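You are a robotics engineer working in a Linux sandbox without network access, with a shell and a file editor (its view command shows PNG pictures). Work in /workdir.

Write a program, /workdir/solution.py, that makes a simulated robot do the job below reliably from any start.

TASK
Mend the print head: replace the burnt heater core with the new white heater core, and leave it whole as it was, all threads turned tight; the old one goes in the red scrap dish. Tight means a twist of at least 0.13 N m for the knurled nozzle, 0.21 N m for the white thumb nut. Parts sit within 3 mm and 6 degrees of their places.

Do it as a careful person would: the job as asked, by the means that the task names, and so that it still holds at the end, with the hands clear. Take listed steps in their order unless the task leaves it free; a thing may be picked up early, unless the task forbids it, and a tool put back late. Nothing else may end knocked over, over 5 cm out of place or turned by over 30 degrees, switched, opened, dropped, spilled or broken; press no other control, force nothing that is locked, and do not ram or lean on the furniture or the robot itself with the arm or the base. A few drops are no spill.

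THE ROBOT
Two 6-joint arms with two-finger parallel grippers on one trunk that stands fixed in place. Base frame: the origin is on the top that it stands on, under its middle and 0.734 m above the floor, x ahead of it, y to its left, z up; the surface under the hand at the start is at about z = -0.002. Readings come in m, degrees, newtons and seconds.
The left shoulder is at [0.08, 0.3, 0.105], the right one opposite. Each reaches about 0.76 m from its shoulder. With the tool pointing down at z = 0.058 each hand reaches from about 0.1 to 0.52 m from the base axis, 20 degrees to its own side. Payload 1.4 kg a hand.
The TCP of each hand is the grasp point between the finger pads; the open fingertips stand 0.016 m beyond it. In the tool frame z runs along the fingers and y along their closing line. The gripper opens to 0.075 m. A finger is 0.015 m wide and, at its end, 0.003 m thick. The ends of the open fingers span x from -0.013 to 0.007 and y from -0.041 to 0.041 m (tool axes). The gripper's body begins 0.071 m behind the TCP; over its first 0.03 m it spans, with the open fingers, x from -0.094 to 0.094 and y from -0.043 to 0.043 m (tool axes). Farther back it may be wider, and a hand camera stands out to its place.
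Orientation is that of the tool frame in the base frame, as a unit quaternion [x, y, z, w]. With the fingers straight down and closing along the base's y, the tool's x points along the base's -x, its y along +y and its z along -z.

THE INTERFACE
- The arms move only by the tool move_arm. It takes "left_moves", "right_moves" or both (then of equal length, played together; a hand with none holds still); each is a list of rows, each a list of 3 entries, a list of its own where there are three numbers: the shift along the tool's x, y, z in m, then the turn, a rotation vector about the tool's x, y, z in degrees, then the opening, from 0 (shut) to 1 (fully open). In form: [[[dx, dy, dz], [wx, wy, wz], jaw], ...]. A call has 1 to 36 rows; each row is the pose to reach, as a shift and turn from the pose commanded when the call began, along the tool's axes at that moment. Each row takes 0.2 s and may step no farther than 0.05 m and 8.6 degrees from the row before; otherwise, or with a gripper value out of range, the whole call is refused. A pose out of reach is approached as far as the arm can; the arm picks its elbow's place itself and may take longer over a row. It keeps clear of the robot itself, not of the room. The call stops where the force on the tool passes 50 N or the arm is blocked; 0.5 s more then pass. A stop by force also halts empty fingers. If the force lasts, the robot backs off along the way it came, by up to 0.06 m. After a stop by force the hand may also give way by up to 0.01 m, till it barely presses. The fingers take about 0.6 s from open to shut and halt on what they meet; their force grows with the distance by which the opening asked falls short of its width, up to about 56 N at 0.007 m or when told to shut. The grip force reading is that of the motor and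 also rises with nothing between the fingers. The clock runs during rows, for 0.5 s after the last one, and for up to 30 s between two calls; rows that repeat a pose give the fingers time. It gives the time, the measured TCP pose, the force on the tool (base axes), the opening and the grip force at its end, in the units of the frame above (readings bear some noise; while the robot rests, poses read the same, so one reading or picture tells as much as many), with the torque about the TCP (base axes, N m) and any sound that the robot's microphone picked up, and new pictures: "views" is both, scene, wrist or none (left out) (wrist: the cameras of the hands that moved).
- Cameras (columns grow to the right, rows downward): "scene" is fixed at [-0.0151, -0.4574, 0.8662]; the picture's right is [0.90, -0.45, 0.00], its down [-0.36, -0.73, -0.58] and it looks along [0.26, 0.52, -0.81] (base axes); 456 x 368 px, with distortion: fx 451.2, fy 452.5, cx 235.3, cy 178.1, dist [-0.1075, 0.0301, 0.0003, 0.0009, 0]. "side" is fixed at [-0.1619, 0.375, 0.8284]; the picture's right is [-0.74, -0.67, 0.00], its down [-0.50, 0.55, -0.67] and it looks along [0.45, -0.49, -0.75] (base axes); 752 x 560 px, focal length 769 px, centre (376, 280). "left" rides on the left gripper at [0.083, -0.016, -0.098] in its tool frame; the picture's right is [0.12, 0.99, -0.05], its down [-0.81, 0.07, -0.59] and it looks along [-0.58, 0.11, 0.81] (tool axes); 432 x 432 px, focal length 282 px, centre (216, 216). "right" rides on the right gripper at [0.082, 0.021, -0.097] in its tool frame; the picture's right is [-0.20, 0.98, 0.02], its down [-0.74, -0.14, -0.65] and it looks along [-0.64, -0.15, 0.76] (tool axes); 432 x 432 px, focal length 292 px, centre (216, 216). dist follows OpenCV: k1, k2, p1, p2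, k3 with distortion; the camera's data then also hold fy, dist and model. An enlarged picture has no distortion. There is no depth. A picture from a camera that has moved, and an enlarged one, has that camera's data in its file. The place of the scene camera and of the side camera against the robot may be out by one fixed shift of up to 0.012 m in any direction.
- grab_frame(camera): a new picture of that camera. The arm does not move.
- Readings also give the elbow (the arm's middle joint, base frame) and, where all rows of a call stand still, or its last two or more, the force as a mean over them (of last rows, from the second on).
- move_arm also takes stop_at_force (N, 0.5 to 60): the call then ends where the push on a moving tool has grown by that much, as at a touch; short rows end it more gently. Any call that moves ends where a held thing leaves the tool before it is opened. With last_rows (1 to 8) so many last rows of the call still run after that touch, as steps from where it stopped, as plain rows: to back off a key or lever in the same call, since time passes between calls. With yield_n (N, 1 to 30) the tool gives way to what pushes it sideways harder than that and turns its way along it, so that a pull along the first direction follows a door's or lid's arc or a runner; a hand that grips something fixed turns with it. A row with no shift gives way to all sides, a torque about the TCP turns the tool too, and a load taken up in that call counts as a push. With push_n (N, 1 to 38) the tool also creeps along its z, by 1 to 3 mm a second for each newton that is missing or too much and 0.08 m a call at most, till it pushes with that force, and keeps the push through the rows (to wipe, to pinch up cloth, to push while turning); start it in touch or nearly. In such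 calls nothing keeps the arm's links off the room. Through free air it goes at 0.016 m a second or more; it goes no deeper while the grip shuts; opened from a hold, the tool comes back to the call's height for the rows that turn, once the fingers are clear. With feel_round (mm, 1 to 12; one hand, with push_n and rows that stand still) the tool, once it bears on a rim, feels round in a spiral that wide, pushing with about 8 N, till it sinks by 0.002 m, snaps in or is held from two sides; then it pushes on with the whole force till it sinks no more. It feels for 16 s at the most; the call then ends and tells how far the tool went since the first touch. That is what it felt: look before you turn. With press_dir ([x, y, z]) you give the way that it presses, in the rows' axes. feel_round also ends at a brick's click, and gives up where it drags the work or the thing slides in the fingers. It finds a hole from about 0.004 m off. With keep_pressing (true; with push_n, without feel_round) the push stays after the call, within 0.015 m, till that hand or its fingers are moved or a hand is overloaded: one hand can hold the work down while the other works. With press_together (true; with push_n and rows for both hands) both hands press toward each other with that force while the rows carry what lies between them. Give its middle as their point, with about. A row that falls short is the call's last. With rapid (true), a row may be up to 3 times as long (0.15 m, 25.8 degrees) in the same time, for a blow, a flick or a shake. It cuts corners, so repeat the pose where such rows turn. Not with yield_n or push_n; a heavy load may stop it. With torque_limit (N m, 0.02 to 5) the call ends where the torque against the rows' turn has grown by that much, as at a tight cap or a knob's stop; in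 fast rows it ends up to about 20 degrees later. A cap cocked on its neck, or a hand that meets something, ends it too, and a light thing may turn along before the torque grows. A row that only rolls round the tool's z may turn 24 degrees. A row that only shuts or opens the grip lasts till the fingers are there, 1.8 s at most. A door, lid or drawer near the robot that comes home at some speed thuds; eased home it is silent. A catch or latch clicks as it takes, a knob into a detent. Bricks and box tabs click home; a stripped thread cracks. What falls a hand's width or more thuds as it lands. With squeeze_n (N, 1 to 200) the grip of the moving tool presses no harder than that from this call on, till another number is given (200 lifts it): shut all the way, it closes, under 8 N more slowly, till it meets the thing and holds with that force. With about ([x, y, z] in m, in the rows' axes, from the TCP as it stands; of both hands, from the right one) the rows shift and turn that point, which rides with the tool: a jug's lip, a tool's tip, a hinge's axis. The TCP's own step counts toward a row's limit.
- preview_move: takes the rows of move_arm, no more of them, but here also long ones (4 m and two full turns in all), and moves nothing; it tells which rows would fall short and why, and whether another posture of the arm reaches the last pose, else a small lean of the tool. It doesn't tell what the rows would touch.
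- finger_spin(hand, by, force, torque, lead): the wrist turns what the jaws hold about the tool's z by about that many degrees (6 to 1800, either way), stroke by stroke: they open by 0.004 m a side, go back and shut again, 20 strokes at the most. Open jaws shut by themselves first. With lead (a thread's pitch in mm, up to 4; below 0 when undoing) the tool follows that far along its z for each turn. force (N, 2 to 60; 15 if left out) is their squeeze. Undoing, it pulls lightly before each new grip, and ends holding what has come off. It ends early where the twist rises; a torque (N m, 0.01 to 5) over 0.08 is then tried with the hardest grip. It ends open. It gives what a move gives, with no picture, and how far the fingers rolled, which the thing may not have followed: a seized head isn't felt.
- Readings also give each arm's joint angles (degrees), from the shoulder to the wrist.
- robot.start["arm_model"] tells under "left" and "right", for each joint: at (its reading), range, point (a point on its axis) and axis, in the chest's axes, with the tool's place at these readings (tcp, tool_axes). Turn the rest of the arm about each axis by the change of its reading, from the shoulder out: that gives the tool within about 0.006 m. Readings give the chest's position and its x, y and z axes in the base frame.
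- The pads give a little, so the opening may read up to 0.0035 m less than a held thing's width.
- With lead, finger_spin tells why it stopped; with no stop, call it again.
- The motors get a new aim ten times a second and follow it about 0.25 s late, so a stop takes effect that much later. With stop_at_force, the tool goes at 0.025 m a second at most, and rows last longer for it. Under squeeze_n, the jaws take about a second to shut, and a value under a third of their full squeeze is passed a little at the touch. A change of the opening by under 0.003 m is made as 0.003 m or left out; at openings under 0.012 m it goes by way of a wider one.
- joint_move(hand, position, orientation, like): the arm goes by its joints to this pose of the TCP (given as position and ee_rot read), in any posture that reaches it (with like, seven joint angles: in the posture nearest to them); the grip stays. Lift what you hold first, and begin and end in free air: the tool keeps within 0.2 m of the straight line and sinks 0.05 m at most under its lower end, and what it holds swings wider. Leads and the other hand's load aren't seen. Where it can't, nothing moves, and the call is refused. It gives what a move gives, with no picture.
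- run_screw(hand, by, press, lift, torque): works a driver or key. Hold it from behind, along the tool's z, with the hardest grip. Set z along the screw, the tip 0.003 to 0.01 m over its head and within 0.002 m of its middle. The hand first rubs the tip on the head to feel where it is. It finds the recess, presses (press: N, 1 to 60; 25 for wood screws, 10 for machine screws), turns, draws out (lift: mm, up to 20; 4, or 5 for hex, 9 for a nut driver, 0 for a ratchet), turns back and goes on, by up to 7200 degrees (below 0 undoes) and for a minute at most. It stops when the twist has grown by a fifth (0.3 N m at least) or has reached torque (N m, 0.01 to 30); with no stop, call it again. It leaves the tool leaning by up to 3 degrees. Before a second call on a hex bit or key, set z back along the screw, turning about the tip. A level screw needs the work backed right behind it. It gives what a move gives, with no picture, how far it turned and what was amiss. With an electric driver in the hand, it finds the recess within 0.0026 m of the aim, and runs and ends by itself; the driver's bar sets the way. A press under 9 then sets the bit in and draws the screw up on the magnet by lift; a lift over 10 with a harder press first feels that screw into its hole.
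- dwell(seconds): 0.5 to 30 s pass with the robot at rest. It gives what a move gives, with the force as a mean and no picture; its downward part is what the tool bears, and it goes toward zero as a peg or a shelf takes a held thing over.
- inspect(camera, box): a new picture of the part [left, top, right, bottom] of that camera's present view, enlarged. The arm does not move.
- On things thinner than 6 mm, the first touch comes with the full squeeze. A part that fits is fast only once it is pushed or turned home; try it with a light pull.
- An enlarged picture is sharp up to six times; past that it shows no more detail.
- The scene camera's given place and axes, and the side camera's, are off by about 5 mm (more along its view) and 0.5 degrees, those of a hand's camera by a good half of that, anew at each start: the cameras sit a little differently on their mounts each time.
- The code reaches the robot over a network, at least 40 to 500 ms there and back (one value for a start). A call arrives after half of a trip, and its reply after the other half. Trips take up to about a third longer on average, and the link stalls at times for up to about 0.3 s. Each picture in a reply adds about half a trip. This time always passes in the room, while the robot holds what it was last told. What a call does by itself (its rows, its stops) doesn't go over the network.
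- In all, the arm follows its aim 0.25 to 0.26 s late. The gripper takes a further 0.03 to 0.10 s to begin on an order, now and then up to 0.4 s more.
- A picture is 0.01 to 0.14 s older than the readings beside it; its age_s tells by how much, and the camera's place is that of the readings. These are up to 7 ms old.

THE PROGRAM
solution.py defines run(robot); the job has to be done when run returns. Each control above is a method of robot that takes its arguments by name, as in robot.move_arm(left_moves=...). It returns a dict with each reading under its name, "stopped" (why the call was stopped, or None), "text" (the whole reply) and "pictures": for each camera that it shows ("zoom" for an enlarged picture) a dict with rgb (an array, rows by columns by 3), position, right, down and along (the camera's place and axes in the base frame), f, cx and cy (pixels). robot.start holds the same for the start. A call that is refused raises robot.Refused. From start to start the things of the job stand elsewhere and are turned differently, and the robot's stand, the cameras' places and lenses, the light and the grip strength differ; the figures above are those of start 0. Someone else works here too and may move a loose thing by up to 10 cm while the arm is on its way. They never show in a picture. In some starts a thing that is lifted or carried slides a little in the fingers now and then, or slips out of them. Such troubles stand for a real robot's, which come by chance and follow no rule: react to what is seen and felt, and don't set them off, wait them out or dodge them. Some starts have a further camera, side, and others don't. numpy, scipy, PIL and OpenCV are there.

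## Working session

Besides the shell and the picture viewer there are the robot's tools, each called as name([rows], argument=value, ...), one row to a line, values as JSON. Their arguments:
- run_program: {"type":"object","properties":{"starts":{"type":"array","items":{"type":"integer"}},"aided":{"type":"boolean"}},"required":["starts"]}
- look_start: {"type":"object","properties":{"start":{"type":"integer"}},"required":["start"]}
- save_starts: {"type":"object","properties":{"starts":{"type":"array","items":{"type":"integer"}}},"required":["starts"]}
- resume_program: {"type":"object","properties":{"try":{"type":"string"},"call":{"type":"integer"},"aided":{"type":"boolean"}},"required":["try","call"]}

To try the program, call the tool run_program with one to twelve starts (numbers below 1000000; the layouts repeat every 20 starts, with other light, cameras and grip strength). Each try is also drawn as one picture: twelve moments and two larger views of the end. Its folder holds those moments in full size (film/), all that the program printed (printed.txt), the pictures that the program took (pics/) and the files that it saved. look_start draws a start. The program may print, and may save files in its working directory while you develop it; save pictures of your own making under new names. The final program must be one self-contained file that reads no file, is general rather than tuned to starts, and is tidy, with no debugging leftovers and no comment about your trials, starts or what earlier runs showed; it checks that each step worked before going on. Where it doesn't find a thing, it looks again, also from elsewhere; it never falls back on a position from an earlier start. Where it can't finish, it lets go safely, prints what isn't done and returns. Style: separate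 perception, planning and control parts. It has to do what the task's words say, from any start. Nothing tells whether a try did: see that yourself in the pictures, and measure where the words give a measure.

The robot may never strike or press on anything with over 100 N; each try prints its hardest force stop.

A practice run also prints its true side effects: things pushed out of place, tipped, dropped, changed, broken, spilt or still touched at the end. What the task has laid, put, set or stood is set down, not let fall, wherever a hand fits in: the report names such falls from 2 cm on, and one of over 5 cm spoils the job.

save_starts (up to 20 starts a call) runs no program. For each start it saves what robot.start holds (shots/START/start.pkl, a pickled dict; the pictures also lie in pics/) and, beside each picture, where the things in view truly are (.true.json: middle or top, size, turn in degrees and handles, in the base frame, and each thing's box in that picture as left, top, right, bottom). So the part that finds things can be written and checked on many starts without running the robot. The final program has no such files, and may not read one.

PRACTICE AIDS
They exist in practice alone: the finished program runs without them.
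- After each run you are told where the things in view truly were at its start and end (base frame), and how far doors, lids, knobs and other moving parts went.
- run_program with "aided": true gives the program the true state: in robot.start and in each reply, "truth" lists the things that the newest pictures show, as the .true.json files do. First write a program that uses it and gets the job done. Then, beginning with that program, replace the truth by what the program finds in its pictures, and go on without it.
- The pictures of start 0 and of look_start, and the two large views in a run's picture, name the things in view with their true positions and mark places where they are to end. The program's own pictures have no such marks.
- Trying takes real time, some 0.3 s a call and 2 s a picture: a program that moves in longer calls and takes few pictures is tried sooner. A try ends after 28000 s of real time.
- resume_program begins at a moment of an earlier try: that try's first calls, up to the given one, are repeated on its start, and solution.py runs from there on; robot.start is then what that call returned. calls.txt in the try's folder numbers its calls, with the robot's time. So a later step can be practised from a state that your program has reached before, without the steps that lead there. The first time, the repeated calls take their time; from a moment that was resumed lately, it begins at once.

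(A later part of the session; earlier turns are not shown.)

```bash
cd /workdir && cat src/70_job.py
```

```text
# ======================================================================================
# The job
# ======================================================================================

class Job:
    """The steps of the repair.  Each goes by what is known to be so, and so can be tried again."""

    def __init__(self, robot):
        self.robot = robot
        self.eyes = [Eye(Arm(robot, side)) for side in ('right', 'left')]
        self.worker = None

    def steps(self):
        yield 'find the print head', self.find_head, ()
        yield 'study the print head', self.study_head, ()
        yield 'find the dish and the new core', self.survey, ()
        for name in ('nut', 'duct', 'cover', 'nozzle'):
            yield f'take off the {name}', self.remove, (name,)
        yield 'put the old core in the dish', self.scrap, ('old core',)
        for name in ('new core', 'nozzle', 'cover', 'duct', 'nut'):
            yield f'fit the {name}', self.install, (name,)

    def find_head(self):
        """The arms look out over the bench between them, first the one that the pictures of the start
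        suggest; the arm that is nearer to the head gets the work."""
        hints = [guess[:3, 3] for data in self.robot.start['pictures'].values()
                 for guess in head_guesses(Picture(data, COLOURS['wood']), World().scale())]
        eyes = sorted(self.eyes, key=lambda eye: sum(map(eye.arm.chain.distance, hints)))
        for eye in eyes:
            eye.arm.rise()
            eye.arm.grip(0)
            eye.arm.look_out(eye.arm.chain.home[0], -10, 0)
        for eye, other in zip(eyes, eyes[::-1]):
            for bearing, wrist in ((eye.arm.chain.home[0], 114), (35, -114), (65, -114), (60, 114), (35, 114)):
                eye.arm.look_out(bearing, -10, wrist)
                eye.search_head()
                if eye.views and eye.arm.chain.distance(eye.world.top()) > (
                        other.arm.chain.distance(eye.world.top()) + 50):
                    break
            else:
                if eye.views:
                    self.worker = Worker(eye)
                    return
            eye.arm.look_out(20, -10, 114)
        raise Trouble('the print head is not to be found')

    def study_head(self):
        self.worker.arm.rise()
        self.worker.study_head()

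    def survey(self):
        self.worker.survey('new core')

    def remove(self, name):
        self.worker.take(name)
        self.worker.park()

    def scrap(self, name):
        self.worker.take(name)
        self.worker.scrap()

    def install(self, name):
        worker, world = self.worker, self.worker.world
        worker.recover(name)
        if name not in world.seated:
            worker.fetch(name)
            worker.put_on(name)
        if name in THREADS:
            worker.screw_down(name)
        elif name == 'cover':
            worker.press_home(name)
        if world.seated[name] > HOME:
            worker.take_off(name)
            raise Trouble(f'the {name} does not go home')

    def attempt(self, action, arguments):
        for tries_left in range(6, -1, -1):
            try:
                return action(*arguments)
            except (Trouble, self.robot.Refused) as trouble:
                log('TROUBLE', sys.exc_info()[1], [f.name for f in traceback.extract_tb(sys.exc_info()[2])][1:])  # DEV
                if not tries_left:
                    raise
                if self.worker:
                    if isinstance(trouble, Blocked):
                        self.worker.plan.shun()
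                    with suppress(Trouble):
                        self.worker.back_off()

    def withdraw(self):
        """Sets down what the hand still holds and lifts it clear."""
        if self.worker:
            self.worker.back_off()
            if self.worker.world.held:
                self.worker.park()
            self.worker.arm.rise()


def run(robot):
    job = Job(robot)
    steps = list(job.steps())
    try:
        while steps:
            log('STEP', steps[0][0]); checkpoint(job, str(13 - len(steps)))  # DEV
            job.attempt(*steps[0][1:])
            del steps[0]
    except (Trouble, robot.Refused) as trouble:
        print(f"Stopped: {trouble}.  Not done: {'; '.join(step[0] for step in steps)}.")
    try:
        job.attempt(job.withdraw, ())
    except (Trouble, robot.Refused) as trouble:
        print(f'The hand could not be cleared: {trouble}.')
```

```bash
cd /workdir && cat src/50_arm.py src/45_plan.py
```

```text
# ======================================================================================
# Control: one arm
# ======================================================================================

class Arm:
    """Plays joint paths as rows of move_arm and keeps the commanded joints (aim) in step."""

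    WIDE = 75.0
    ALOFT = 380.0
    STIFFNESS = np.array([1.45, 1.45, 1.45, 0.17, 0.17, 0.17])  # N m a degree

    def __init__(self, robot, side):
        self.robot, self.side, self.chain, self.snapped = robot, side, Chain(robot.start, side), False
        self.take(robot.start)
        self.aim, self.jaw = self.q.copy(), min(self.opening, self.WIDE)
        self.forget_bias()

    def take(self, reply):
        def read(name):
            return np.array(reply[f'{self.side}_{name}'], float)
        self.read = frame(read('position') * 1e3, Rotation.from_quat(read('ee_rot')).as_rotvec(degrees=True))
        self.q = self.chain.solve(self.read, read('joint angles')[JOINTS], as_read=True)
        self.force = read('mean force' if f'{self.side}_mean force' in reply else 'wrist_force')
        self.torque, self.opening, self.text = read('torque'), float(read('opening')) * 1e3, reply.get('text', '')
        self.snapped = 'snap' in self.text or (self.snapped and 'pop' not in self.text)
        self.reply = reply  # DEV

    def forget_bias(self):
        """bias is how far the tool was last seen from where the calibration puts it, trim how much
        farther than its goal it has to be sent."""
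        self.bias, self.trim, self.goal = np.zeros(6), np.zeros(6), self.chain.true_pose(self.aim)

    def correct(self, tool):
        self.bias = gap(tool, self.chain.true_pose(self.q))

    def pose(self):
        """Where the tool is by the joint readings and the last look."""
        return nudge(self.chain.true_pose(self.q), self.bias)

    def lag(self):
        """How far the tool is held off its goal."""
        return gap(self.pose(), self.goal)

    def twist(self):
        """The torque against a clockwise turn, from its reading and from how far the wrist gives."""
        give = gap(self.read, self.chain.read_pose(self.aim))[5]
        return (self.torque[2] + 0.125 * give) / 2

    def play(self, path, jaws=None, **options):
        """Runs the joint path, with an opening for each point of it."""
        path, jaws = list(path), [self.jaw] * len(path) if jaws is None else list(jaws)
        while path:
            back, steps = inv(self.chain.read_pose(self.aim)), [np.zeros(6)]
            for q in path[:36]:
                step = gap(back @ self.chain.read_pose(q), np.eye(4))
                if norm(step[3:] - steps[-1][3:]) > 180:
                    step[3:] *= 1 - 360 / norm(step[3:])
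                steps.append(step)
            rows = [[(step[:3] / 1e3).tolist(), step[3:].tolist(), float(np.clip(jaw / self.WIDE, 0, 1))]
                    for step, jaw in zip(steps[1:], jaws)]
            strides = norm(np.diff(steps, axis=0).reshape(-1, 2, 3), axis=2)
            rapid = {'rapid': True} if (strides > [48, 8.3]).any() else {}
            reply = self.robot.move_arm(**{f'{self.side}_moves': rows}, **rapid, **options)
            self.take(reply)
            self.aim, self.jaw = path[len(rows) - 1], jaws[len(rows) - 1]
            del path[:len(rows)], jaws[:len(rows)]
            if reply['stopped'] or 'out of reach' in self.text:
                self.aim, self.goal, self.trim = self.q.copy(), self.pose(), np.zeros(6)
                kind = Slip if 'left the tool' in self.text else Blocked
                raise kind(f"a move was cut short ({reply['stopped'] or 'out of reach'})")

    def follow(self, poses, jaws=None, shake=0.0):
        """Goes through the poses, one a row; a dying shake at the end lets the joints' friction go."""
        path = [self.aim]
        for pose in poses:
            path.append(self.chain.solve(nudge(pose, self.trim - self.bias), path[-1]))
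        if shake:
            swing = shake * np.array([0.6, 1, -1, 1, 1, 1])
            path += [path[-1] + swing * (1 - i / 8) * (-1) ** i for i in range(9)]
        self.goal = poses[-1]
        self.play(path[1:], jaws and (jaws + jaws[-1:] * len(path))[:len(path) - 1])

    def move(self, pose, pace=20, shake=0.0):
        self.follow(line(self.goal, pose, pace) + [pose], shake=shake)

    def settle(self, pose, within=0.7):
        """Brings the tool to the pose as nearly as its friction lets it."""
        for slack in (1, 1, 1.3, 1.7, 2.2):
            self.move(pose, 8, shake=0.7)
            miss = self.lag()[:3]
            if norm(miss) < within * slack:
                return
            self.trim[:3] -= 0.7 * miss / slack ** 2
            if norm(miss) > 7 or norm(self.trim) > 9:
                raise Blocked('something is in the way of the hand')

    def relax(self):
        """Stops pushing against whatever holds the tool."""
        self.trim = np.zeros(6)
        self.move(self.pose())

    def push(self, force):
        """Bears straight down with about this force, without tipping the soft wrist."""
        tool, points, axes = self.chain.links(self.q)
        torques = np.cross(axes, tool[:3, 3] - points) @ [0, 0, -force] / 1e3
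        self.swing(self.chain.solve(nudge(self.goal, self.trim - self.bias), self.q) + torques / self.STIFFNESS, 0.2)

    def grip(self, jaw, **options):
        self.play([self.aim] * 2, [jaw] * 2, **options)

    def swing(self, q, speed=1.0):
        """Goes straight, joint by joint, to the readings q."""
        count = int(max(abs(q - self.aim) / [7, 5, 5, 5, 7, 16]) / speed) + 1
        self.play([*np.linspace(self.aim, q, count + 1)[1:], q])

    def high_over(self, place):
        """The leaning pose, above everything on the bench, from which the hand comes down to a place."""
        bearing, reach = self.chain.bearing(place), np.clip(self.chain.distance(place), 230, 340)
        return pinch(self.chain.points[0] * [1, 1, 0] + apply(spin(bearing), (reach, 0, self.ALOFT)), bearing, 45)

    def is_aloft(self):
        return self.goal[2, 3] > self.ALOFT - 50

    def rise(self):
        if not self.is_aloft():
            self.move(up(max(0.0, 160 - self.goal[2, 3])) @ self.goal)
            self.move(self.high_over(self.goal[:3, 3]), 30)

    def swing_aloft(self, q):
        """Swings to q; the hand hangs lowest halfway through a roll, so the arm is raised there."""
        if abs(q[5] - self.aim[5]) > 60:
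            self.swing((q + self.aim) / 2 - [0, 0, 12, 0, 0, 0])
        self.swing(q)
        self.forget_bias()

    def look_out(self, bearing, shoulder, wrist):
        """Holds the camera high over the bench at an inward bearing, looking outward with the wrist
        at 114 and inward at -114.  With the shoulder at -10 the elbow stays over the base."""
        self.rise()
        self.swing_aloft(np.array([bearing, shoulder, 51 - shoulder, 84, 90, wrist], float))

    def come_down(self, pose):
        self.swing_aloft(self.chain.posture(self.high_over(pose[:3, 3])))
        self.move(pose)


# ======================================================================================
# Planning: free space, grasps and paths
# ======================================================================================

class BenchMap:
    """The room above the bench, but for the head and the dish: space is free where a picture shows
    bare wood through it, and where it is hardly seen but lies over free space."""

    CELL, LAYER, LAYERS = 5.0, 12.0, 28

    def __init__(self, pictures, centre, world):
        self.grid, self.level = square_grid(centre, 680, self.CELL), world.level()
        masks = [np.dstack([picture.clear, bare_wood(picture)]) for picture in pictures]
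        local = apply(inv(world.head @ world.scale()), np.dstack([self.grid, np.zeros(self.grid.shape[:2])]))
        known = (abs(local[..., :2] - [10, 12]) < [72, 55]).all(2) | (norm(self.grid - world.dish, axis=2) < 60)
        free, rooms = known, []
        for height in self.level + self.LAYER * np.arange(self.LAYERS):
            seen, bare = np.moveaxis(sum(picture.from_above(mask, self.grid, height) > 0.9
                                         for picture, mask in zip(pictures, masks)), 2, 0)
            free = known | (bare > 0) | (free & (seen < 3))
            rooms.append(self.CELL * (distance_transform_edt(free) - distance_transform_edt(~free)))
        self.rooms = np.array(rooms, np.int16)

    def room(self, points):
        """How far each point is, on its level, from space that is not known to be free."""
        cells = np.clip(((points[..., :2] - self.grid[0, 0]) / self.CELL).round().astype(int), 0, len(self.grid) - 1)
        layers = np.clip((points[..., 2] - self.level) // self.LAYER, 0, self.LAYERS - 1).astype(int)
        return self.rooms[layers, cells[..., 0], cells[..., 1]]


def hand_points(jaw):
    """Points on the outside of the hand, in the tool frame."""
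    finger = [(6, 3, 16), (-5, 3, 16), (-20, 4, -2), (6, 8, -12), (-34, 4, -16), (6, 15, -28), (-15, 10, -28),
              (-47, 4, -31), (-80, 4, -38), (6, 21, -42), (-15, 16, -42), *((x, 27, -56) for x in range(-90, 7, 16))]
    fingers = [(x, side * (jaw / 2 + y), z) for x, y, z in finger for side in (-1, 1)]
    body = [(x, y, z) for x in range(-94, 0, 18) for y in range(-45, 46, 18) for z in (-56, -95)]
    stalk = [(x, y, -95) for x in (15, 35, 55) for y in (-18, 0, 18)]
    camera = [(x, y, z) for x in (70, 97) for y in (-33, -11, 11, 33) for z in (-83, -115)]
    return np.vstack([fingers, body, stalk, camera, lathe([(40, -130), (45, -170), (55, -210)], (-44, 0), 8)])


class Planner:
    """Chooses where and how the hand goes."""

    LEANS = (0, 5, 10, 15, 20, 28, 36)
    BACKWARD_LEANS = (-10, -20, -30)
    ROLLS = np.arange(-105, 106, 15)

    def __init__(self, chain, world):
        self.chain, self.world, self.map = chain, world, None
        self.chosen, self.shunned = [], []

    def jaw(self, name):
        """The opening with which to go round a part."""
        return HANDLING[name].width * self.world.width + 14

    def distance_to_things(self, points, but=None):
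        """How far the points are from the head, the dish and the loose parts."""
        world = self.world
        local = apply(inv(world.head @ world.scale()), points)
        bodies = [solid.points for solid in HEAD] + [points_of(name) + SEATS[name] for name in world.seated]
        distances = [norm(local - np.clip(local, body.min(0), body.max(0)), axis=-1) for body in bodies]
        posts = [(world.dish, 55, 25)] if but != 'dish' else []
        for name, pose in world.loose.items():
            if name != but:
                part = world.corners(name, pose)
                middle, radius = cv2.minEnclosingCircle(part[:, :2].astype(np.float32))
                posts.append((middle, radius, part[:, 2].max() - world.level()))
        for middle, radius, height in posts:
            distances.append(np.maximum(norm(points[..., :2] - middle, axis=-1) - radius,
                                        points[..., 2] - world.level() - height))
        return np.min(distances, axis=0)

    def crowding(self, pose, jaw, but=None):
        """A cost that grows as the hand at this pose comes near anything but the thing named."""
        motor = apply(pose, (-44, 0, -190)) + apply(spin(self.chain.bearing(pose[:3, 3])), [(85, -25, 0), (85, 25, 0)])
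        points = np.vstack([apply(pose, hand_points(jaw)), motor])
        room = self.map.room(points[points[:, 2] > self.world.level() + 25])
        cost = norm(np.clip(25 - room, 0, 45)) / 3 + np.clip(55 - room.min(), 0, 55) / 6
        if but != 'head':
            distance = self.distance_to_things(points, but)
            cost += norm(np.clip(16 - distance, 0, 16)) + 6 * norm(np.clip(8 - distance, 0, 8))
        return cost

    def lookouts(self):
        """The views from aloft (see Arm.look_out) that cover the bench around and behind the head."""
        top = self.world.top()
        head = self.chain.inward * self.chain.bearing(top)
        far = np.clip((self.chain.distance(top) - 240) / 4.5, 5, 25)
        return ([(bearing, -25, 114) for bearing in (-35, 0, 35, 65) if abs(bearing - head) < 70]
                + [(min(head + 10, 55), far, 114), (head - 10, far, -114)]
                + [(bearing, -25, -114) for bearing in (65, 35, 0) if abs(bearing - head) < 50])

    def viewpoint(self, place, roll, height):
        """A tool pose, this much higher than the head, from which the camera sees all round the place."""
        bearing, short = self.chain.bearing(place), max(0.0, 0.4 * (self.chain.distance(place) - 340))
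        return pinch([*place[:2], self.world.top()[2]] + apply(spin(bearing), (-short, 0, height)), bearing + roll)

    def pinch_on(self, name, pose, roll, lean):
        """The tool's pose for gripping the upright part."""
        tip = HANDLING[name].tip * self.world.height + 5 * abs(np.sin(np.radians(lean)))
        return pinch(pose[:3, 3] + [0, 0, tip], self.chain.bearing(pose[:3, 3]) + roll, lean)

    def lift(self, name):
        """How far above its seat a part is clear of the head."""
        return HANDLING[name].entry * self.world.height + 5

    def best(self, options):
        """Of the options (cost, poses) the first pose of the cheapest whose poses are all in reach."""
        def cost(option):
            unlike = [norm(gap(option[1][0], pose) * [1, 1, 1, 1.5, 1.5, 0.7]) for pose in self.shunned]
            return option[0] + sum(3 * max(0.0, 40 - distance) for distance in unlike)

        for _, poses in sorted(options, key=cost):
            if all(self.chain.reaches(pose) for pose in poses):
                log('best cost', _, 'lean', 180 - tilt(poses[0]), 'q', self.chain.posture(poses[0]))  # DEV
                self.chosen = poses[:1]
                return poses[0]
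        raise Trouble('a place is out of reach')

    def shun(self):
        """Makes poses like the one chosen last dearer."""
        self.shunned += self.chosen
        self.chosen = []
        self.grasp_on_head.cache_clear()

    def grasps(self, name, pose, leans=LEANS):
        """The ways (cost, tool pose) to grip the upright part.  Straight ones are cheapest; the duct
        is gripped across its arm, best with its ear toward the camera."""
        ways = []
        for roll in self.ROLLS:
            off = abs(wrap(self.chain.bearing(pose[:3, 3]) + roll - heading(-pose[:3, 0]))) * (name == 'duct')
            if not 47 < off < 133:
                ways += [(0.5 * abs(lean) + 0.03 * abs(roll) + 0.1 * off, self.pinch_on(name, pose, roll, lean))
                         for lean in leans]
        return ways

    def righting_grasps(self, name, pose):
        """The ways (cost, tool pose) to grip a round part that has fallen over, across its axis.  The
        cheapest are those with which it can be set down most nearly upright."""
        world, ways = self.world, []
        waist = apply(pose @ world.scale(), SHAPES[name][0].points.mean(0))
        yaws = heading(pose[:3, 2]) + np.array([0, 180]) if tilt(pose) < 170 else self.chain.bearing(waist) + self.ROLLS
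        for yaw in yaws:
            for lean in (*self.LEANS, *self.BACKWARD_LEANS):
                tool = pinch(waist, yaw, lean) @ up(4)
                tool = up(max(0.0, world.level() + 1.2 - apply(tool, hand_points(0))[:, 2].min())) @ tool
                left = tilt(self.stance(name, inv(tool) @ pose, waist))
                ways.append((0.2 * abs(lean) + max(left - 20, 0), tool))
        return ways

    @lru_cache
    def grasp_on_head(self, name):
        lift = up(self.lift(name))
        return self.best([(cost + 0.3 * self.crowding(tool, self.jaw(name), 'head'), [tool, lift @ tool])
                          for cost, tool in self.grasps(name, self.world.seat(name))])

    @lru_cache
    def stroke(self, name):
        """How far to roll either way, and how far to lean, for turning a threaded part."""
        raised, strokes = up(self.lift(name)) @ self.world.seat(name), []
        for lean in self.LEANS:
            roll = 0
            while roll <= 105 and all(self.chain.reaches(self.pinch_on(name, raised, way * roll, lean))
                                      for way in (-1, 1)):
                roll += 15
            strokes.append((roll - 15, lean))
            if roll > 105:
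                break
        roll, lean = max(strokes, key=lambda stroke: stroke[0] - 2 * stroke[1])
        if roll < 30:
            raise Trouble(f'the {name} is out of reach')
        log('stroke', name, strokes, roll, lean)  # DEV
        return roll, lean

    def turns(self, pose):
        """The tool poses, one for each roll, that put the held part there at whatever turn."""
        back = inv(self.world.hold)
        now = self.chain.roll(pose @ back)
        return [nudge(pose, [0, 0, 0, 0, 0, roll - now]) @ back for roll in self.ROLLS]

    def suits_seat(self, name, hold):
        """Whether the part, with this pose in the tool, can be put on its seat."""
        least = self.stroke(name)[1] if name in THREADS else 180 - tilt(self.grasp_on_head(name))
        return least - 1 < lean_of(hold) < 40 and (
            name != 'duct' or self.chain.reaches(up(self.lift(name) - 3) @ self.world.seat(name) @ inv(hold)))

    def grasp_on_bench(self, name):
        """A grasp of the loose part, if there is room one with which it can also be put on its seat."""
        pose = self.world.loose[name]
        if tilt(pose) > 10 and name == 'duct':
            raise Trouble('the duct lies on its back')
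        ways = (self.righting_grasps(name, pose) if tilt(pose) > 10
                else self.grasps(name, pose, self.LEANS + self.BACKWARD_LEANS))
        return self.best([(cost + self.crowding(tool, self.jaw(name), name)
                           + 40 * (not self.suits_seat(name, inv(tool) @ pose)), [tool, up(20) @ tool])
                          for cost, tool in ways])

    def seating(self, name):
        """The pose on its seat to which to bring the held part; a round part may stand at any turn."""
        seat, options = self.world.seat(name), []
        if name == 'duct':
            return seat
        for tool in self.turns(seat):
            roll = self.chain.roll(tool)
            cost = -roll if name in THREADS else 0.1 * abs(roll) + self.crowding(tool, self.jaw(name), 'head')
            options.append((cost, [tool, up(self.lift(name) - 5) @ tool]))
        return self.best(options) @ self.world.hold

    def stance(self, name, hold, place):
        """The pose, as upright as the bench lets the hand make it, in which a held part touches down."""
        pose = frame(turn=hold[1, :3] * (lean_of(hold) - np.clip(lean_of(hold), -32, 42)))
        return frame(place - [0, 0, self.world.corners(name, pose)[:, 2].min()]) @ pose

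    def setting_down(self, spots, but=None):
        """The tool pose that stands the held part on the best of the spots (cost, place)."""
        name, hold = self.world.held, self.world.hold
        return self.best([(cost + 0.05 * abs(roll) + self.crowding(tool, self.jaw(name), but), [tool, up(30) @ tool])
                          for cost, place in spots
                          for roll, tool in zip(self.ROLLS, self.turns(self.stance(name, hold, place)))])

    def parking_spots(self):
        """Free spots (cost, place) of the bench near the head."""
        world = self.world
        places = square_grid(world.top(), 300, 15).reshape(-1, 2)
        places = np.c_[places, np.full(len(places), world.level())]
        need = 62 if world.held == 'duct' else 30
        room = np.minimum(self.map.room(places), self.distance_to_things(places))
        for place in world.taken:
            room = np.minimum(room, norm(places - place, axis=1) - 20)
        reach = norm(places[:, :2] - self.chain.points[0, :2], axis=1)
        away = norm(places[:, :2] - world.top()[:2], axis=1)
        cost = (0.08 * abs(away - 150) + 0.5 * np.maximum(abs(reach - 280) - 80, 0)
                + 0.4 * np.maximum(need + 25 - room, 0) + 4 * np.maximum(need - room, 0)
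                + 0.3 * np.maximum(110 - self.map.room(places + [0, 0, 90]), 0))
        return [(cost[i], places[i]) for i in np.argsort(cost)[:12] if room[i] > 0.6 * need]

    def route(self, start, end, jaw):
        """Poses from start up, over and down to end, clear of the head and of tall things."""
        chain = self.chain
        turn = chain.roll(end) - chain.roll(start) + wrap(chain.bearing(end[:3, 3]) - chain.bearing(start[:3, 3]))
        step, routes = np.r_[end[:2, 3] - start[:2, 3], 0, 0, 0, turn], []
        for extra in (0, 60, 130, 200):
            height = max(self.world.top()[2] + 38 + extra, end[2, 3])
            first, last = up(height - start[2, 3]) @ start, up(height - end[2, 3]) @ end
            for bend in (0, -0.25, 0.25):
                middle = nudge(first, step / 2 + bend * np.array([-step[1], step[0], 0, 0, 0, 0]))
                costs = [self.crowding(pose, jaw, 'head') for pose in line(first, middle, 25) + line(middle, last, 25)]
                cost = max(costs) + np.mean(costs) + 0.4 * extra + 12 * abs(bend)
                routes.append((cost + max(170 - chain.distance(middle[:3, 3]), 0), [first, middle, last, end]))
        log('route', [round(r[0]) for r in routes[:6]])  # DEV
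        return min(routes, key=lambda route: route[0])[1]
```

```bash
cd /workdir && cat src/10_geometry.py src/20_models.py src/21_shapes.py src/25_world.py src/40_kin.py
```

```text
"""Replace the heater core of a print head.

Lengths are in mm and angles in degrees; poses are 4 x 4 matrices.  The arm's readings are
only roughly true, so the hand camera fits solid models of the head, the parts and the fingers
to its pictures, and every fine move is corrected from those fits.
"""
from collections import namedtuple
from contextlib import suppress
from functools import lru_cache

import cv2
import numpy as np
from scipy.ndimage import distance_transform_edt, gaussian_filter1d
from scipy.optimize import least_squares
from scipy.spatial import ConvexHull
from scipy.spatial.transform import Rotation


class Trouble(Exception):
    """A step could not be done."""


class Slip(Trouble):
    """The fingers lost touch with what they gripped."""


class Blocked(Trouble):
    """The hand did not get where it was sent."""


# ======================================================================================
# Geometry
# ======================================================================================

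inv = np.linalg.inv
norm = np.linalg.norm


def frame(shift=(0, 0, 0), turn=(0, 0, 0)):
    pose = np.eye(4)
    pose[:3, :3] = cv2.Rodrigues(np.radians(np.array(turn, float)))[0]
    pose[:3, 3] = shift
    return pose


def up(height):
    return frame((0, 0, height))


def spin(angle):
    return frame(turn=(0, 0, angle))


def nudge(pose, x):
    """The pose shifted by x[:3] and turned by x[3:6] about its own origin, in the outer axes."""
    moved = frame(turn=x[3:6]) @ pose
    moved[:3, 3] = pose[:3, 3] + x[:3]
    return moved


def gap(a, b):
    """The nudge that takes pose b to pose a."""
    turn = Rotation.from_matrix(a[:3, :3] @ b[:3, :3].T).as_rotvec(degrees=True)
    return np.r_[a[:3, 3] - b[:3, 3], turn]


def apply(pose, points):
    return np.asarray(points) @ pose[:3, :3].T + pose[:3, 3]


def heading(vector):
    return np.degrees(np.arctan2(vector[1], vector[0]))


def tilt(pose):
    return np.degrees(np.arccos(np.clip(pose[2, 2], -1, 1)))


def lean_of(hold):
    """How far the fingers lean (see pinch) when a part with this pose in the tool is upright."""
    return np.degrees(np.arctan2(-hold[0, 2], -hold[2, 2]))


def wrap(angle):
    return (angle + 180) % 360 - 180


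def line(start, end, pace):
    """Poses from start (left out) to end, at most pace apart."""
    step = gap(end, start)
    count = int(max(norm(step[:3]) / pace, norm(step[3:]) / 7)) + 1
    return [nudge(start, step * (i + 1) / count) for i in range(count)]


def square_grid(centre, half, cell):
    steps = np.arange(-half, half + cell / 2, cell)
    return np.asarray(centre)[:2] + np.dstack(np.meshgrid(steps, steps, indexing='ij'))


def pinch(point, yaw, lean=0.0):
    """The tool pose with the fingertips at the point, the camera looking along the heading yaw
    and the fingers pointing lean degrees that way from straight down."""
    return frame(point, (0, 0, yaw)) @ frame(turn=(0, 180 - lean, 0)) @ frame((1, 0, -16))


# ======================================================================================
# Models: convex solids of one colour each.  The head and its parts are given at unit size;
# their width and height factors are measured at each start.
# ======================================================================================

COLOURS = dict(orange=(150, 55, 25), teal=(35, 125, 100), blue=(30, 60, 140), black=(38, 38, 40),
               white=(185, 180, 175), steel=(130, 128, 125), grey=(95, 92, 90), dark=(22, 22, 22),
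               brass=(125, 88, 20), copper=(150, 80, 30), burnt=(55, 40, 32),
               navy=(15, 28, 70), finger=(55, 52, 50), wood=(125, 105, 65))


class Solid:
    """The convex hull of some points; weight tells how much its outline is trusted, and sunk how deep
    inside another solid it still shows."""

    def __init__(self, colour, points, weight=1.0, sunk=0.0):
        self.colour, self.points, self.weight, self.sunk = colour, np.array(points, float), weight, sunk
        self._planes = None

    @property
    def planes(self):
        if self._planes is None:
            self._planes = np.unique(np.round(ConvexHull(self.points).equations, 6), axis=0)
        return self._planes


def lathe(profile, centre=(0, 0), sides=48):
    a = np.arange(sides) * 2 * np.pi / sides
    return np.vstack([np.c_[centre[0] + r * np.cos(a), centre[1] + r * np.sin(a), np.full(sides, z)]
                      for r, z in profile])


def rod(radius, bottom, top, centre=(0, 0), sides=48):
    return lathe([(radius, bottom), (radius, top)], centre, sides)


def inlay(colour, radius, height, weight=1.0):
    """A disc in the face of a solid; a smaller one shows through a larger one."""
    return Solid(colour, rod(radius, height - 0.02, height + 0.02), weight, 6 - radius / 2)


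def block(xs, ys, zs, bevel):
    t = np.radians([0, 30, 60, 90])
    corner = np.array([[np.cos(a) * np.cos(b), np.sin(a) * np.cos(b), np.sin(b)]
                       for a in t for b in t[:3]] + [[0, 0, 1]])
    return np.vstack([np.array([x, y, z]) + bevel * (corner - 1) * [i, j, k]
                      for x, i in zip(xs, (-1, 1)) for y, j in zip(ys, (-1, 1))
                      for z, k in zip(zs, (-1, 1))])


def head_solids():
    """The bare head: origin on the bench under the heater stud, x toward the nut's stud."""
    return [
        Solid('orange', block((«px0:-39.9», «px1:59.6»), («py0:-33.9», «py1:61.9»), (0, «pz:12.9»), «pr:2.0»)),
        Solid('orange', block((«tx0:-61.8», -38), («ty0:2.4», «ty1:25.7»), (0, «tz:3.25»), 0.3)),
        Solid('orange', block((58, «tx1:81.5»), («ty0», «ty1»), (0, «tz»), 0.3)),
        Solid('steel', rod(«sr:4.3», «tz», «sz:6.4», («sx0:-52.2», «sy:14.2»), 24), 0.5),
        Solid('steel', rod(«sr», «tz», «sz», («sx1:71.8», «sy»), 24), 0.5),
        Solid('teal', block((«bx0:-26.0», «bx1:51.9»), («by0:-24.0», «by1:24.1»), («pz», «bz:45.2»), «br:3.1»)),
        Solid('teal', block((«ox0:31.3», «ox1:49.1»), («oy0:-9.9», «oy1:23.1»), (42, «oz:80.3»), «obv:2.0»)),
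        Solid('steel', block((«mx0:-20.6», «mx1:20.4»), («my0:24.1», «my1:30.0»), («pz», «mz:53.8»), 2.1), 0.3),
        Solid('dark', block((«mx2:-19.9», «mx3:19.7»), («my1», «my2:46.2»), («pz», «mz2:53.1»), 2.1), 0.3),
        Solid('steel', block((«mx0», «mx1»), («my2», «my3:52.9»), («pz», «mz»), 2.1), 0.3),
        Solid('dark', block((«fx0:-20.0», -10.9), (-12.3, 12.3), («bz», «fz:67.0»), 1), 0.1),
        Solid('steel', rod(«hr:10.6», «bz», 74), 0.2),
        Solid('steel', rod(«hd:12.35», 74, «hz:75.7»), 0.3),
        Solid('steel', lathe([(«ur:3.0», «hz»), («ur», «uz:94.0» - 1), (2, «uz»)], sides=24), 0.5),
        Solid('steel', lathe([(«vr:2.5», «oz»), («vr», «vz:99.9» - 1), (1.5, «vz»)], («vx:40.15», 0), 24), 0.5),
        Solid('steel', lathe([(«wr:2.0», «oz»), («wr», «wz:88.2» - 1), (1, «wz»)], («vx», «wy:16.0»), 24), 0.3)]


def duct_solids():
    solids = []
    for i in range(24):
        a = np.radians(15 * (i + np.array([0, 0.5, 1])))
        rim = [(«dr:23.05», t) for t in a] + [(«dri:14.4», t) for t in a[::2]]
        solids.append(Solid('black', [[r * np.cos(t), r * np.sin(t), z]
                                      for r, t in rim for z in (0, «dz:9.75»)]))
    arm = [[x, y, z] for x in (17, 40) for y in (-«da:9», «da») for z in (0, «dz»)]
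    ear = np.vstack([rod(«dw:8.75», 0, «dz», (40, y), 32) for y in (0, 16)])
    return solids + [Solid('black', arm), Solid('black', ear)]


def core_solids(colour, bush):
    return [Solid(colour, lathe([(«kr» - 0.5, 0), («kr:10», 0.5), («kr», «kz» - 0.5), («kr» - 0.5, «kz:11.65»)])),
            inlay(bush, «kb:6.55», «kz2:11.35»), inlay(bush, «kb», 0.3)]


def finger_solids(side):
    """One finger in the tool frame, with its pad at y = 0."""
    tip = [[«g1:5.84», 0, «g2:15.45»], [«g3:6.14», 1.5, 15.95], [«g3», «g4:2.97», 15.65], [«g5:-4.79», 0, «g6:15.34»], [«g5», 3, «g6»]]
    knee = [[«g7:6.39», «g8:0.3», «g9:-11.6»], [«g7», «g10:7.71», «g9»], [«g11:-20.4», «g12:0.3», «g13:-1.7»], [«g11», 3, «g13»]]
    heel = [[«g14:-47.0», «g15:2.3», «g16:-30.7»], [«g14», 3, -55], [«g14», 15, -55]]
    back = [[«g17:6.4», «g18:20.66», «g19:-42.5»], [«g17», 3, -55], [«g17», «g20:25.6», -55]]
    mirror = np.array([1, side, 1])
    return [Solid('finger', mirror * (tip + knee)),
            Solid('finger', mirror * (knee + heel + back), 0.5),
            Solid('finger', mirror * (heel + [[-80, 3, -38], [-80, 3, -55]]), 0),
            Solid('finger', mirror * block((-47, 6), (2, 27), (-70, -55), 0), 0),
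            Solid('finger', mirror * block((-90, -8), (-40, 25), (-70, -56), 0), 0)]


HEAD = head_solids()
FINGERS = {'finger -y': -1, 'finger +y': 1}
SHAPES = {
    'head': HEAD,
    **{name: finger_solids(side) for name, side in FINGERS.items()},
    'nut': [Solid('white', lathe([(«nr:10.7», «nz0:4.5»), («nr», «nz1:12.85» - 0.9), («nr» - 0.9, «nz1»)]), 0.5),
            Solid('white', rod(«nb:7.0», 0, «nz0»), 0.3), inlay('grey', «ng:5.5», «nz1», 0.3), inlay('dark', «nh:2.9», «nz2:12.3»),
            inlay('grey', «ng», 0, 0.3), inlay('dark', «nh», 0)],
    'duct': duct_solids(),
    'cover': [Solid('blue', rod(«cr:13.52», 0, «cz:24.8»)), Solid('blue', rod(«cf:16.0», 0, «cfz:3.3»)),
              inlay('dark', «ch:4.75», «cz», 0.3), inlay('navy', 10.5, 0, 0.3)],
    'nozzle': [Solid('brass', rod(«zr:7.88», 0, «zz:8.0»)), Solid('brass', lathe([(«zc:6.2», «zz»), (0.7, «zt:15.5»)]))],
    'old core': core_solids('burnt', 'burnt'),
    'new core': core_solids('white', 'copper')}
SEATS = {'nut': (40, 0, «seat_nut:90.3»), 'duct': (0, 0, «oz»), 'cover': (0, 0, «seat_cover:75.7»),
         'nozzle': (0, 0, «seat_nozzle:87.7»), 'old core': (0, 0, «hz»), 'new core': (0, 0, «hz»)}
SHAPES['sketch of the head'] = HEAD[:3] + HEAD[5:7] + HEAD[8:9] + [
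    Solid(colour, points + SEATS[name]) for name, colour, points in (
        ('duct', 'black', rod(23, 0, 10, sides=12)), ('cover', 'blue', rod(14, 0, 25, sides=12)),
        ('nut', 'white', rod(11, 4, 13, sides=12)))]


# Per part: the width across the grip, the fingertips' height above its foot, the lift that frees
# it from its seat, the squeeze (N) to carry it with, and the tilts at which it can come to rest.
Handling = namedtuple('Handling', 'width tip entry squeeze tilts')
HANDLING = {'nut': Handling(21.5, 4.5, 9.5, 30, (0, 50, 90, 180)),
            'duct': Handling(46, 1.5, 24, 30, (0, 180)),
            'cover': Handling(27, 7, 28.5, 4, (0, 96, 180)),
            'nozzle': Handling(15.5, 2.3, 6.5, 30, (0, 90)),
            'old core': Handling(19.8, 3, 18.5, 30, (0, 90)),
            'new core': Handling(19.8, 3, 18.5, 30, (0, 90))}

# Per threaded part: its pitch, how high above its seat it rests before the thread takes, and the
# least twist (N m) at which it is tight.
Thread = namedtuple('Thread', 'pitch rest twist')
THREADS = {'nut': Thread(0.8, 5.5, 0.21), 'nozzle': Thread(1.0, 3.5, 0.13)}

HOME = 1.3  # a part that sits no higher than this above its seat is home


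def rest_of(name):
    return THREADS[name].rest if name in THREADS else 0.0


def points_of(name):
    return np.vstack([solid.points for solid in SHAPES[name]])


class World:
    """What one arm knows of the work, in the frame of its own calibration."""

    def __init__(self):
        self.head, self.width, self.height = None, 0.96, 1.0
        self.seated = dict.fromkeys(('old core', 'nozzle', 'cover', 'duct', 'nut'), 0.0)  # height over the seat
        self.loose = {}                    # poses of the parts that lie about
        self.lost = {}                     # where the parts that went missing were last
        self.held, self.hold = None, None  # the part in the hand, and its pose in the tool
        self.dish = None                   # the middle of the dish
        self.taken = []                    # spots of the bench that proved not to be free

    def scale(self, taller=0.0):
        return np.diag([self.width, self.width, self.height * (1 + taller / 100), 1])

    def level(self):
        """The height of the bench."""
        return self.head[2, 3] - 1

    def on_head(self, points):
        return apply(self.head @ self.scale(), points)

    def top(self):
        return self.on_head((15, 0, 105))

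    def seat(self, name):
        return self.head @ frame(apply(self.scale(), SEATS[name]))

    def corners(self, name, pose):
        return apply(pose @ self.scale(), points_of(name))

    def middle(self, name, pose):
        part = self.corners(name, pose)
        return (part.min(0) + part.max(0)) / 2

    def lose(self, name, pose):
        """Notes that the part, last seen at this pose, may now be elsewhere."""
        self.loose.pop(name, None)
        self.lost[name] = self.middle(name, pose)

    def resting_poses(self, name, place):
        """All the ways in which the part may lie on the bench with its middle over the place."""
        poses = [spin(yaw) @ frame(turn=(0, slant, 0)) for slant in HANDLING[name].tilts
                 for yaw in range(0, 360, 15 if name == 'duct' or slant % 180 else 360)]
        return [frame((*(place[:2] - self.middle(name, pose)[:2]), self.level() - self.corners(name, pose)[:, 2].min()))
                @ pose for pose in poses]


# ======================================================================================
# Planning: kinematics and their calibration
# ======================================================================================

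JOINTS = [0, 1, 3, 4, 5, 6]


class Chain:
    """One arm's kinematics, as read and as it truly stands (joint offsets and sag under weight)."""

    SAG = np.array([0, 0.03, 0.15, 0.6, 0.3, 0])
    SAG_SPREAD = np.array([0.01, 0.08, 0.15, 0.6, 0.6, 0.01])

    def __init__(self, start, side):
        model = start['arm_model'][side]
        chest = np.array([0, 0, start['chest position'][2]])
        self.home = np.array(model['at'])[JOINTS]
        self.low, self.high = (np.array(model['range'])[JOINTS] + [3.5, -3.5]).T
        self.points = (np.array(model['point'])[JOINTS] + chest) * 1e3
        self.axes = np.array(model['axis'])[JOINTS]
        self.axes /= norm(self.axes, axis=1)[:, None]
        axes = Rotation.from_matrix(np.array(model['tool_axes']).T)
        self.tool = frame((np.array(model['tcp']) + chest) * 1e3, axes.as_rotvec(degrees=True))
        self.inward = np.sign(self.axes[0, 2])
        self.offset, self.sag = np.zeros(6), np.zeros(6)

    def links(self, q):
        """The tool's pose, and a point and the axis of each joint."""
        pose, points, axes = np.eye(4), np.empty((6, 3)), np.empty((6, 3))
        for i in range(6):
            points[i], axes[i] = apply(pose, self.points[i]), pose[:3, :3] @ self.axes[i]
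            step = frame(turn=self.axes[i] * (q[i] - self.home[i]))
            step[:3, 3] = self.points[i] - step[:3, :3] @ self.points[i]
            pose = pose @ step
        return pose @ self.tool, points, axes

    def read_pose(self, q):
        return self.links(q)[0]

    def load(self, q):
        """The torque of the arm's weight at each joint, roughly, in N m."""
        tool, p, axes = self.links(q)
        centres = np.array([p[0], (p[1] + p[2]) / 2, 0.35 * p[2] + 0.65 * p[3], p[4], p[5],
                            apply(tool, (-30, 0, -90))])
        weights = np.array([0, 12, 14, 4, 4, 7.0])
        levers = np.array([weights[i:] @ (centres[i:] - p[i]) for i in range(6)]) / 1e3
        return levers[:, 0] * axes[:, 1] - levers[:, 1] * axes[:, 0]

    def bent(self, q):
        return q + self.offset + self.sag * self.load(q)

    def true_pose(self, q):
        return self.read_pose(self.bent(q))

    def solve(self, pose, q, as_read=False):
        """Joint readings that bring the tool to the pose; at a joint's end the tool leans instead."""
        q, scale = np.array(q, float), np.array([1, 1, 1, 0.2, 0.2, 0.2])
        low, high = (self.low - 10, self.high + 10) if as_read else (self.low, self.high)
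        for _ in range(60):
            now, points, axes = self.links(q if as_read else self.bent(q))
            error = gap(pose, now) * scale
            slopes = np.c_[np.radians(np.cross(axes, now[:3, 3] - points)), axes].T * scale[:, None]
            free = np.ones(6, bool)
            for _ in range(3):
                part, step = slopes[:, free], np.zeros(6)
                step[free] = np.linalg.solve(part.T @ part + 1e-4 * np.eye(free.sum()), part.T @ error)
                blocked = ((q >= high) & (step > 0)) | ((q <= low) & (step < 0))
                if not blocked.any():
                    break
                free &= ~blocked
            largest = abs(step).max()
            q = np.clip(q + step * 15 / max(largest, 15), low, high)
            if largest < 2e-3:
                break
        return q

    def posture(self, pose):
        """The joint readings for the pose, with the elbow up."""
        roll = np.clip(-self.inward * self.roll(pose), -110, 110)
        return self.solve(pose, [self.inward * self.bearing(pose[:3, 3]), 25, 78, 70, 90, roll])

    def reaches(self, pose):
        miss = gap(pose, self.true_pose(self.posture(pose)))
        return norm(miss[:3]) < 0.5 and norm(miss[3:]) < 0.7

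    def bearing(self, position):
        return heading(np.asarray(position)[:2] - self.points[0, :2])

    def roll(self, pose):
        """How far the hand is turned from looking straight away from the shoulder."""
        return wrap(heading(pose[:3, 1]) - 90 - self.bearing(pose[:3, 3]))

    def distance(self, position):
        return norm(np.asarray(position)[:2] - self.points[0, :2])


def calibrate(chain, views, mount, pivot):
    """Sets the chain's offsets and sag from views of the head, each the joint readings and the pose
    in the camera of a head of unit width.  Gives the head's pose and width."""
    loads = [chain.load(q) for q, _ in views]
    last = chain.read_pose(views[-1][0]) @ mount @ views[-1][1]

    def misses(x):
        head, rows = frame(x[12:15], (0, 0, x[15])) @ pivot, []
        for (q, unit), load in zip(views, loads):
            camera = chain.read_pose(q + x[:6] + x[6:12] * load) @ mount
            miss = gap(camera @ frame(unit[:3, 3] * (x[16] - 1)) @ unit @ pivot, head)
            ray = head[:3, 3] - camera[:3, 3]
            far = max(1.0, norm(unit[:3, 3]) / 280)
            across = miss[:3] - (1 - 1 / far ** 2) * ray * (miss[:3] @ ray) / (ray @ ray)
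            rows += [across / (0.5 * far), miss[3:] / (0.17 * far ** 2)]
        return np.r_[np.ravel(rows), x[:6] / 2, (x[6:12] - chain.SAG) / chain.SAG_SPREAD,
                     x[14] / 6, (x[16] - 0.96) / 0.06]

    start = np.r_[chain.offset, chain.SAG, last[:2, 3], 0, heading(last[:3, 0]), 0.96]
    x = least_squares(misses, start, loss='soft_l1', f_scale=2).x
    chain.offset, chain.sag = x[:6], x[6:12]
    chain.misses = misses(x)[:6 * len(views)].reshape(-1, 6)  # DEV
    return frame(x[12:15], (0, 0, x[15])), x[16]
```

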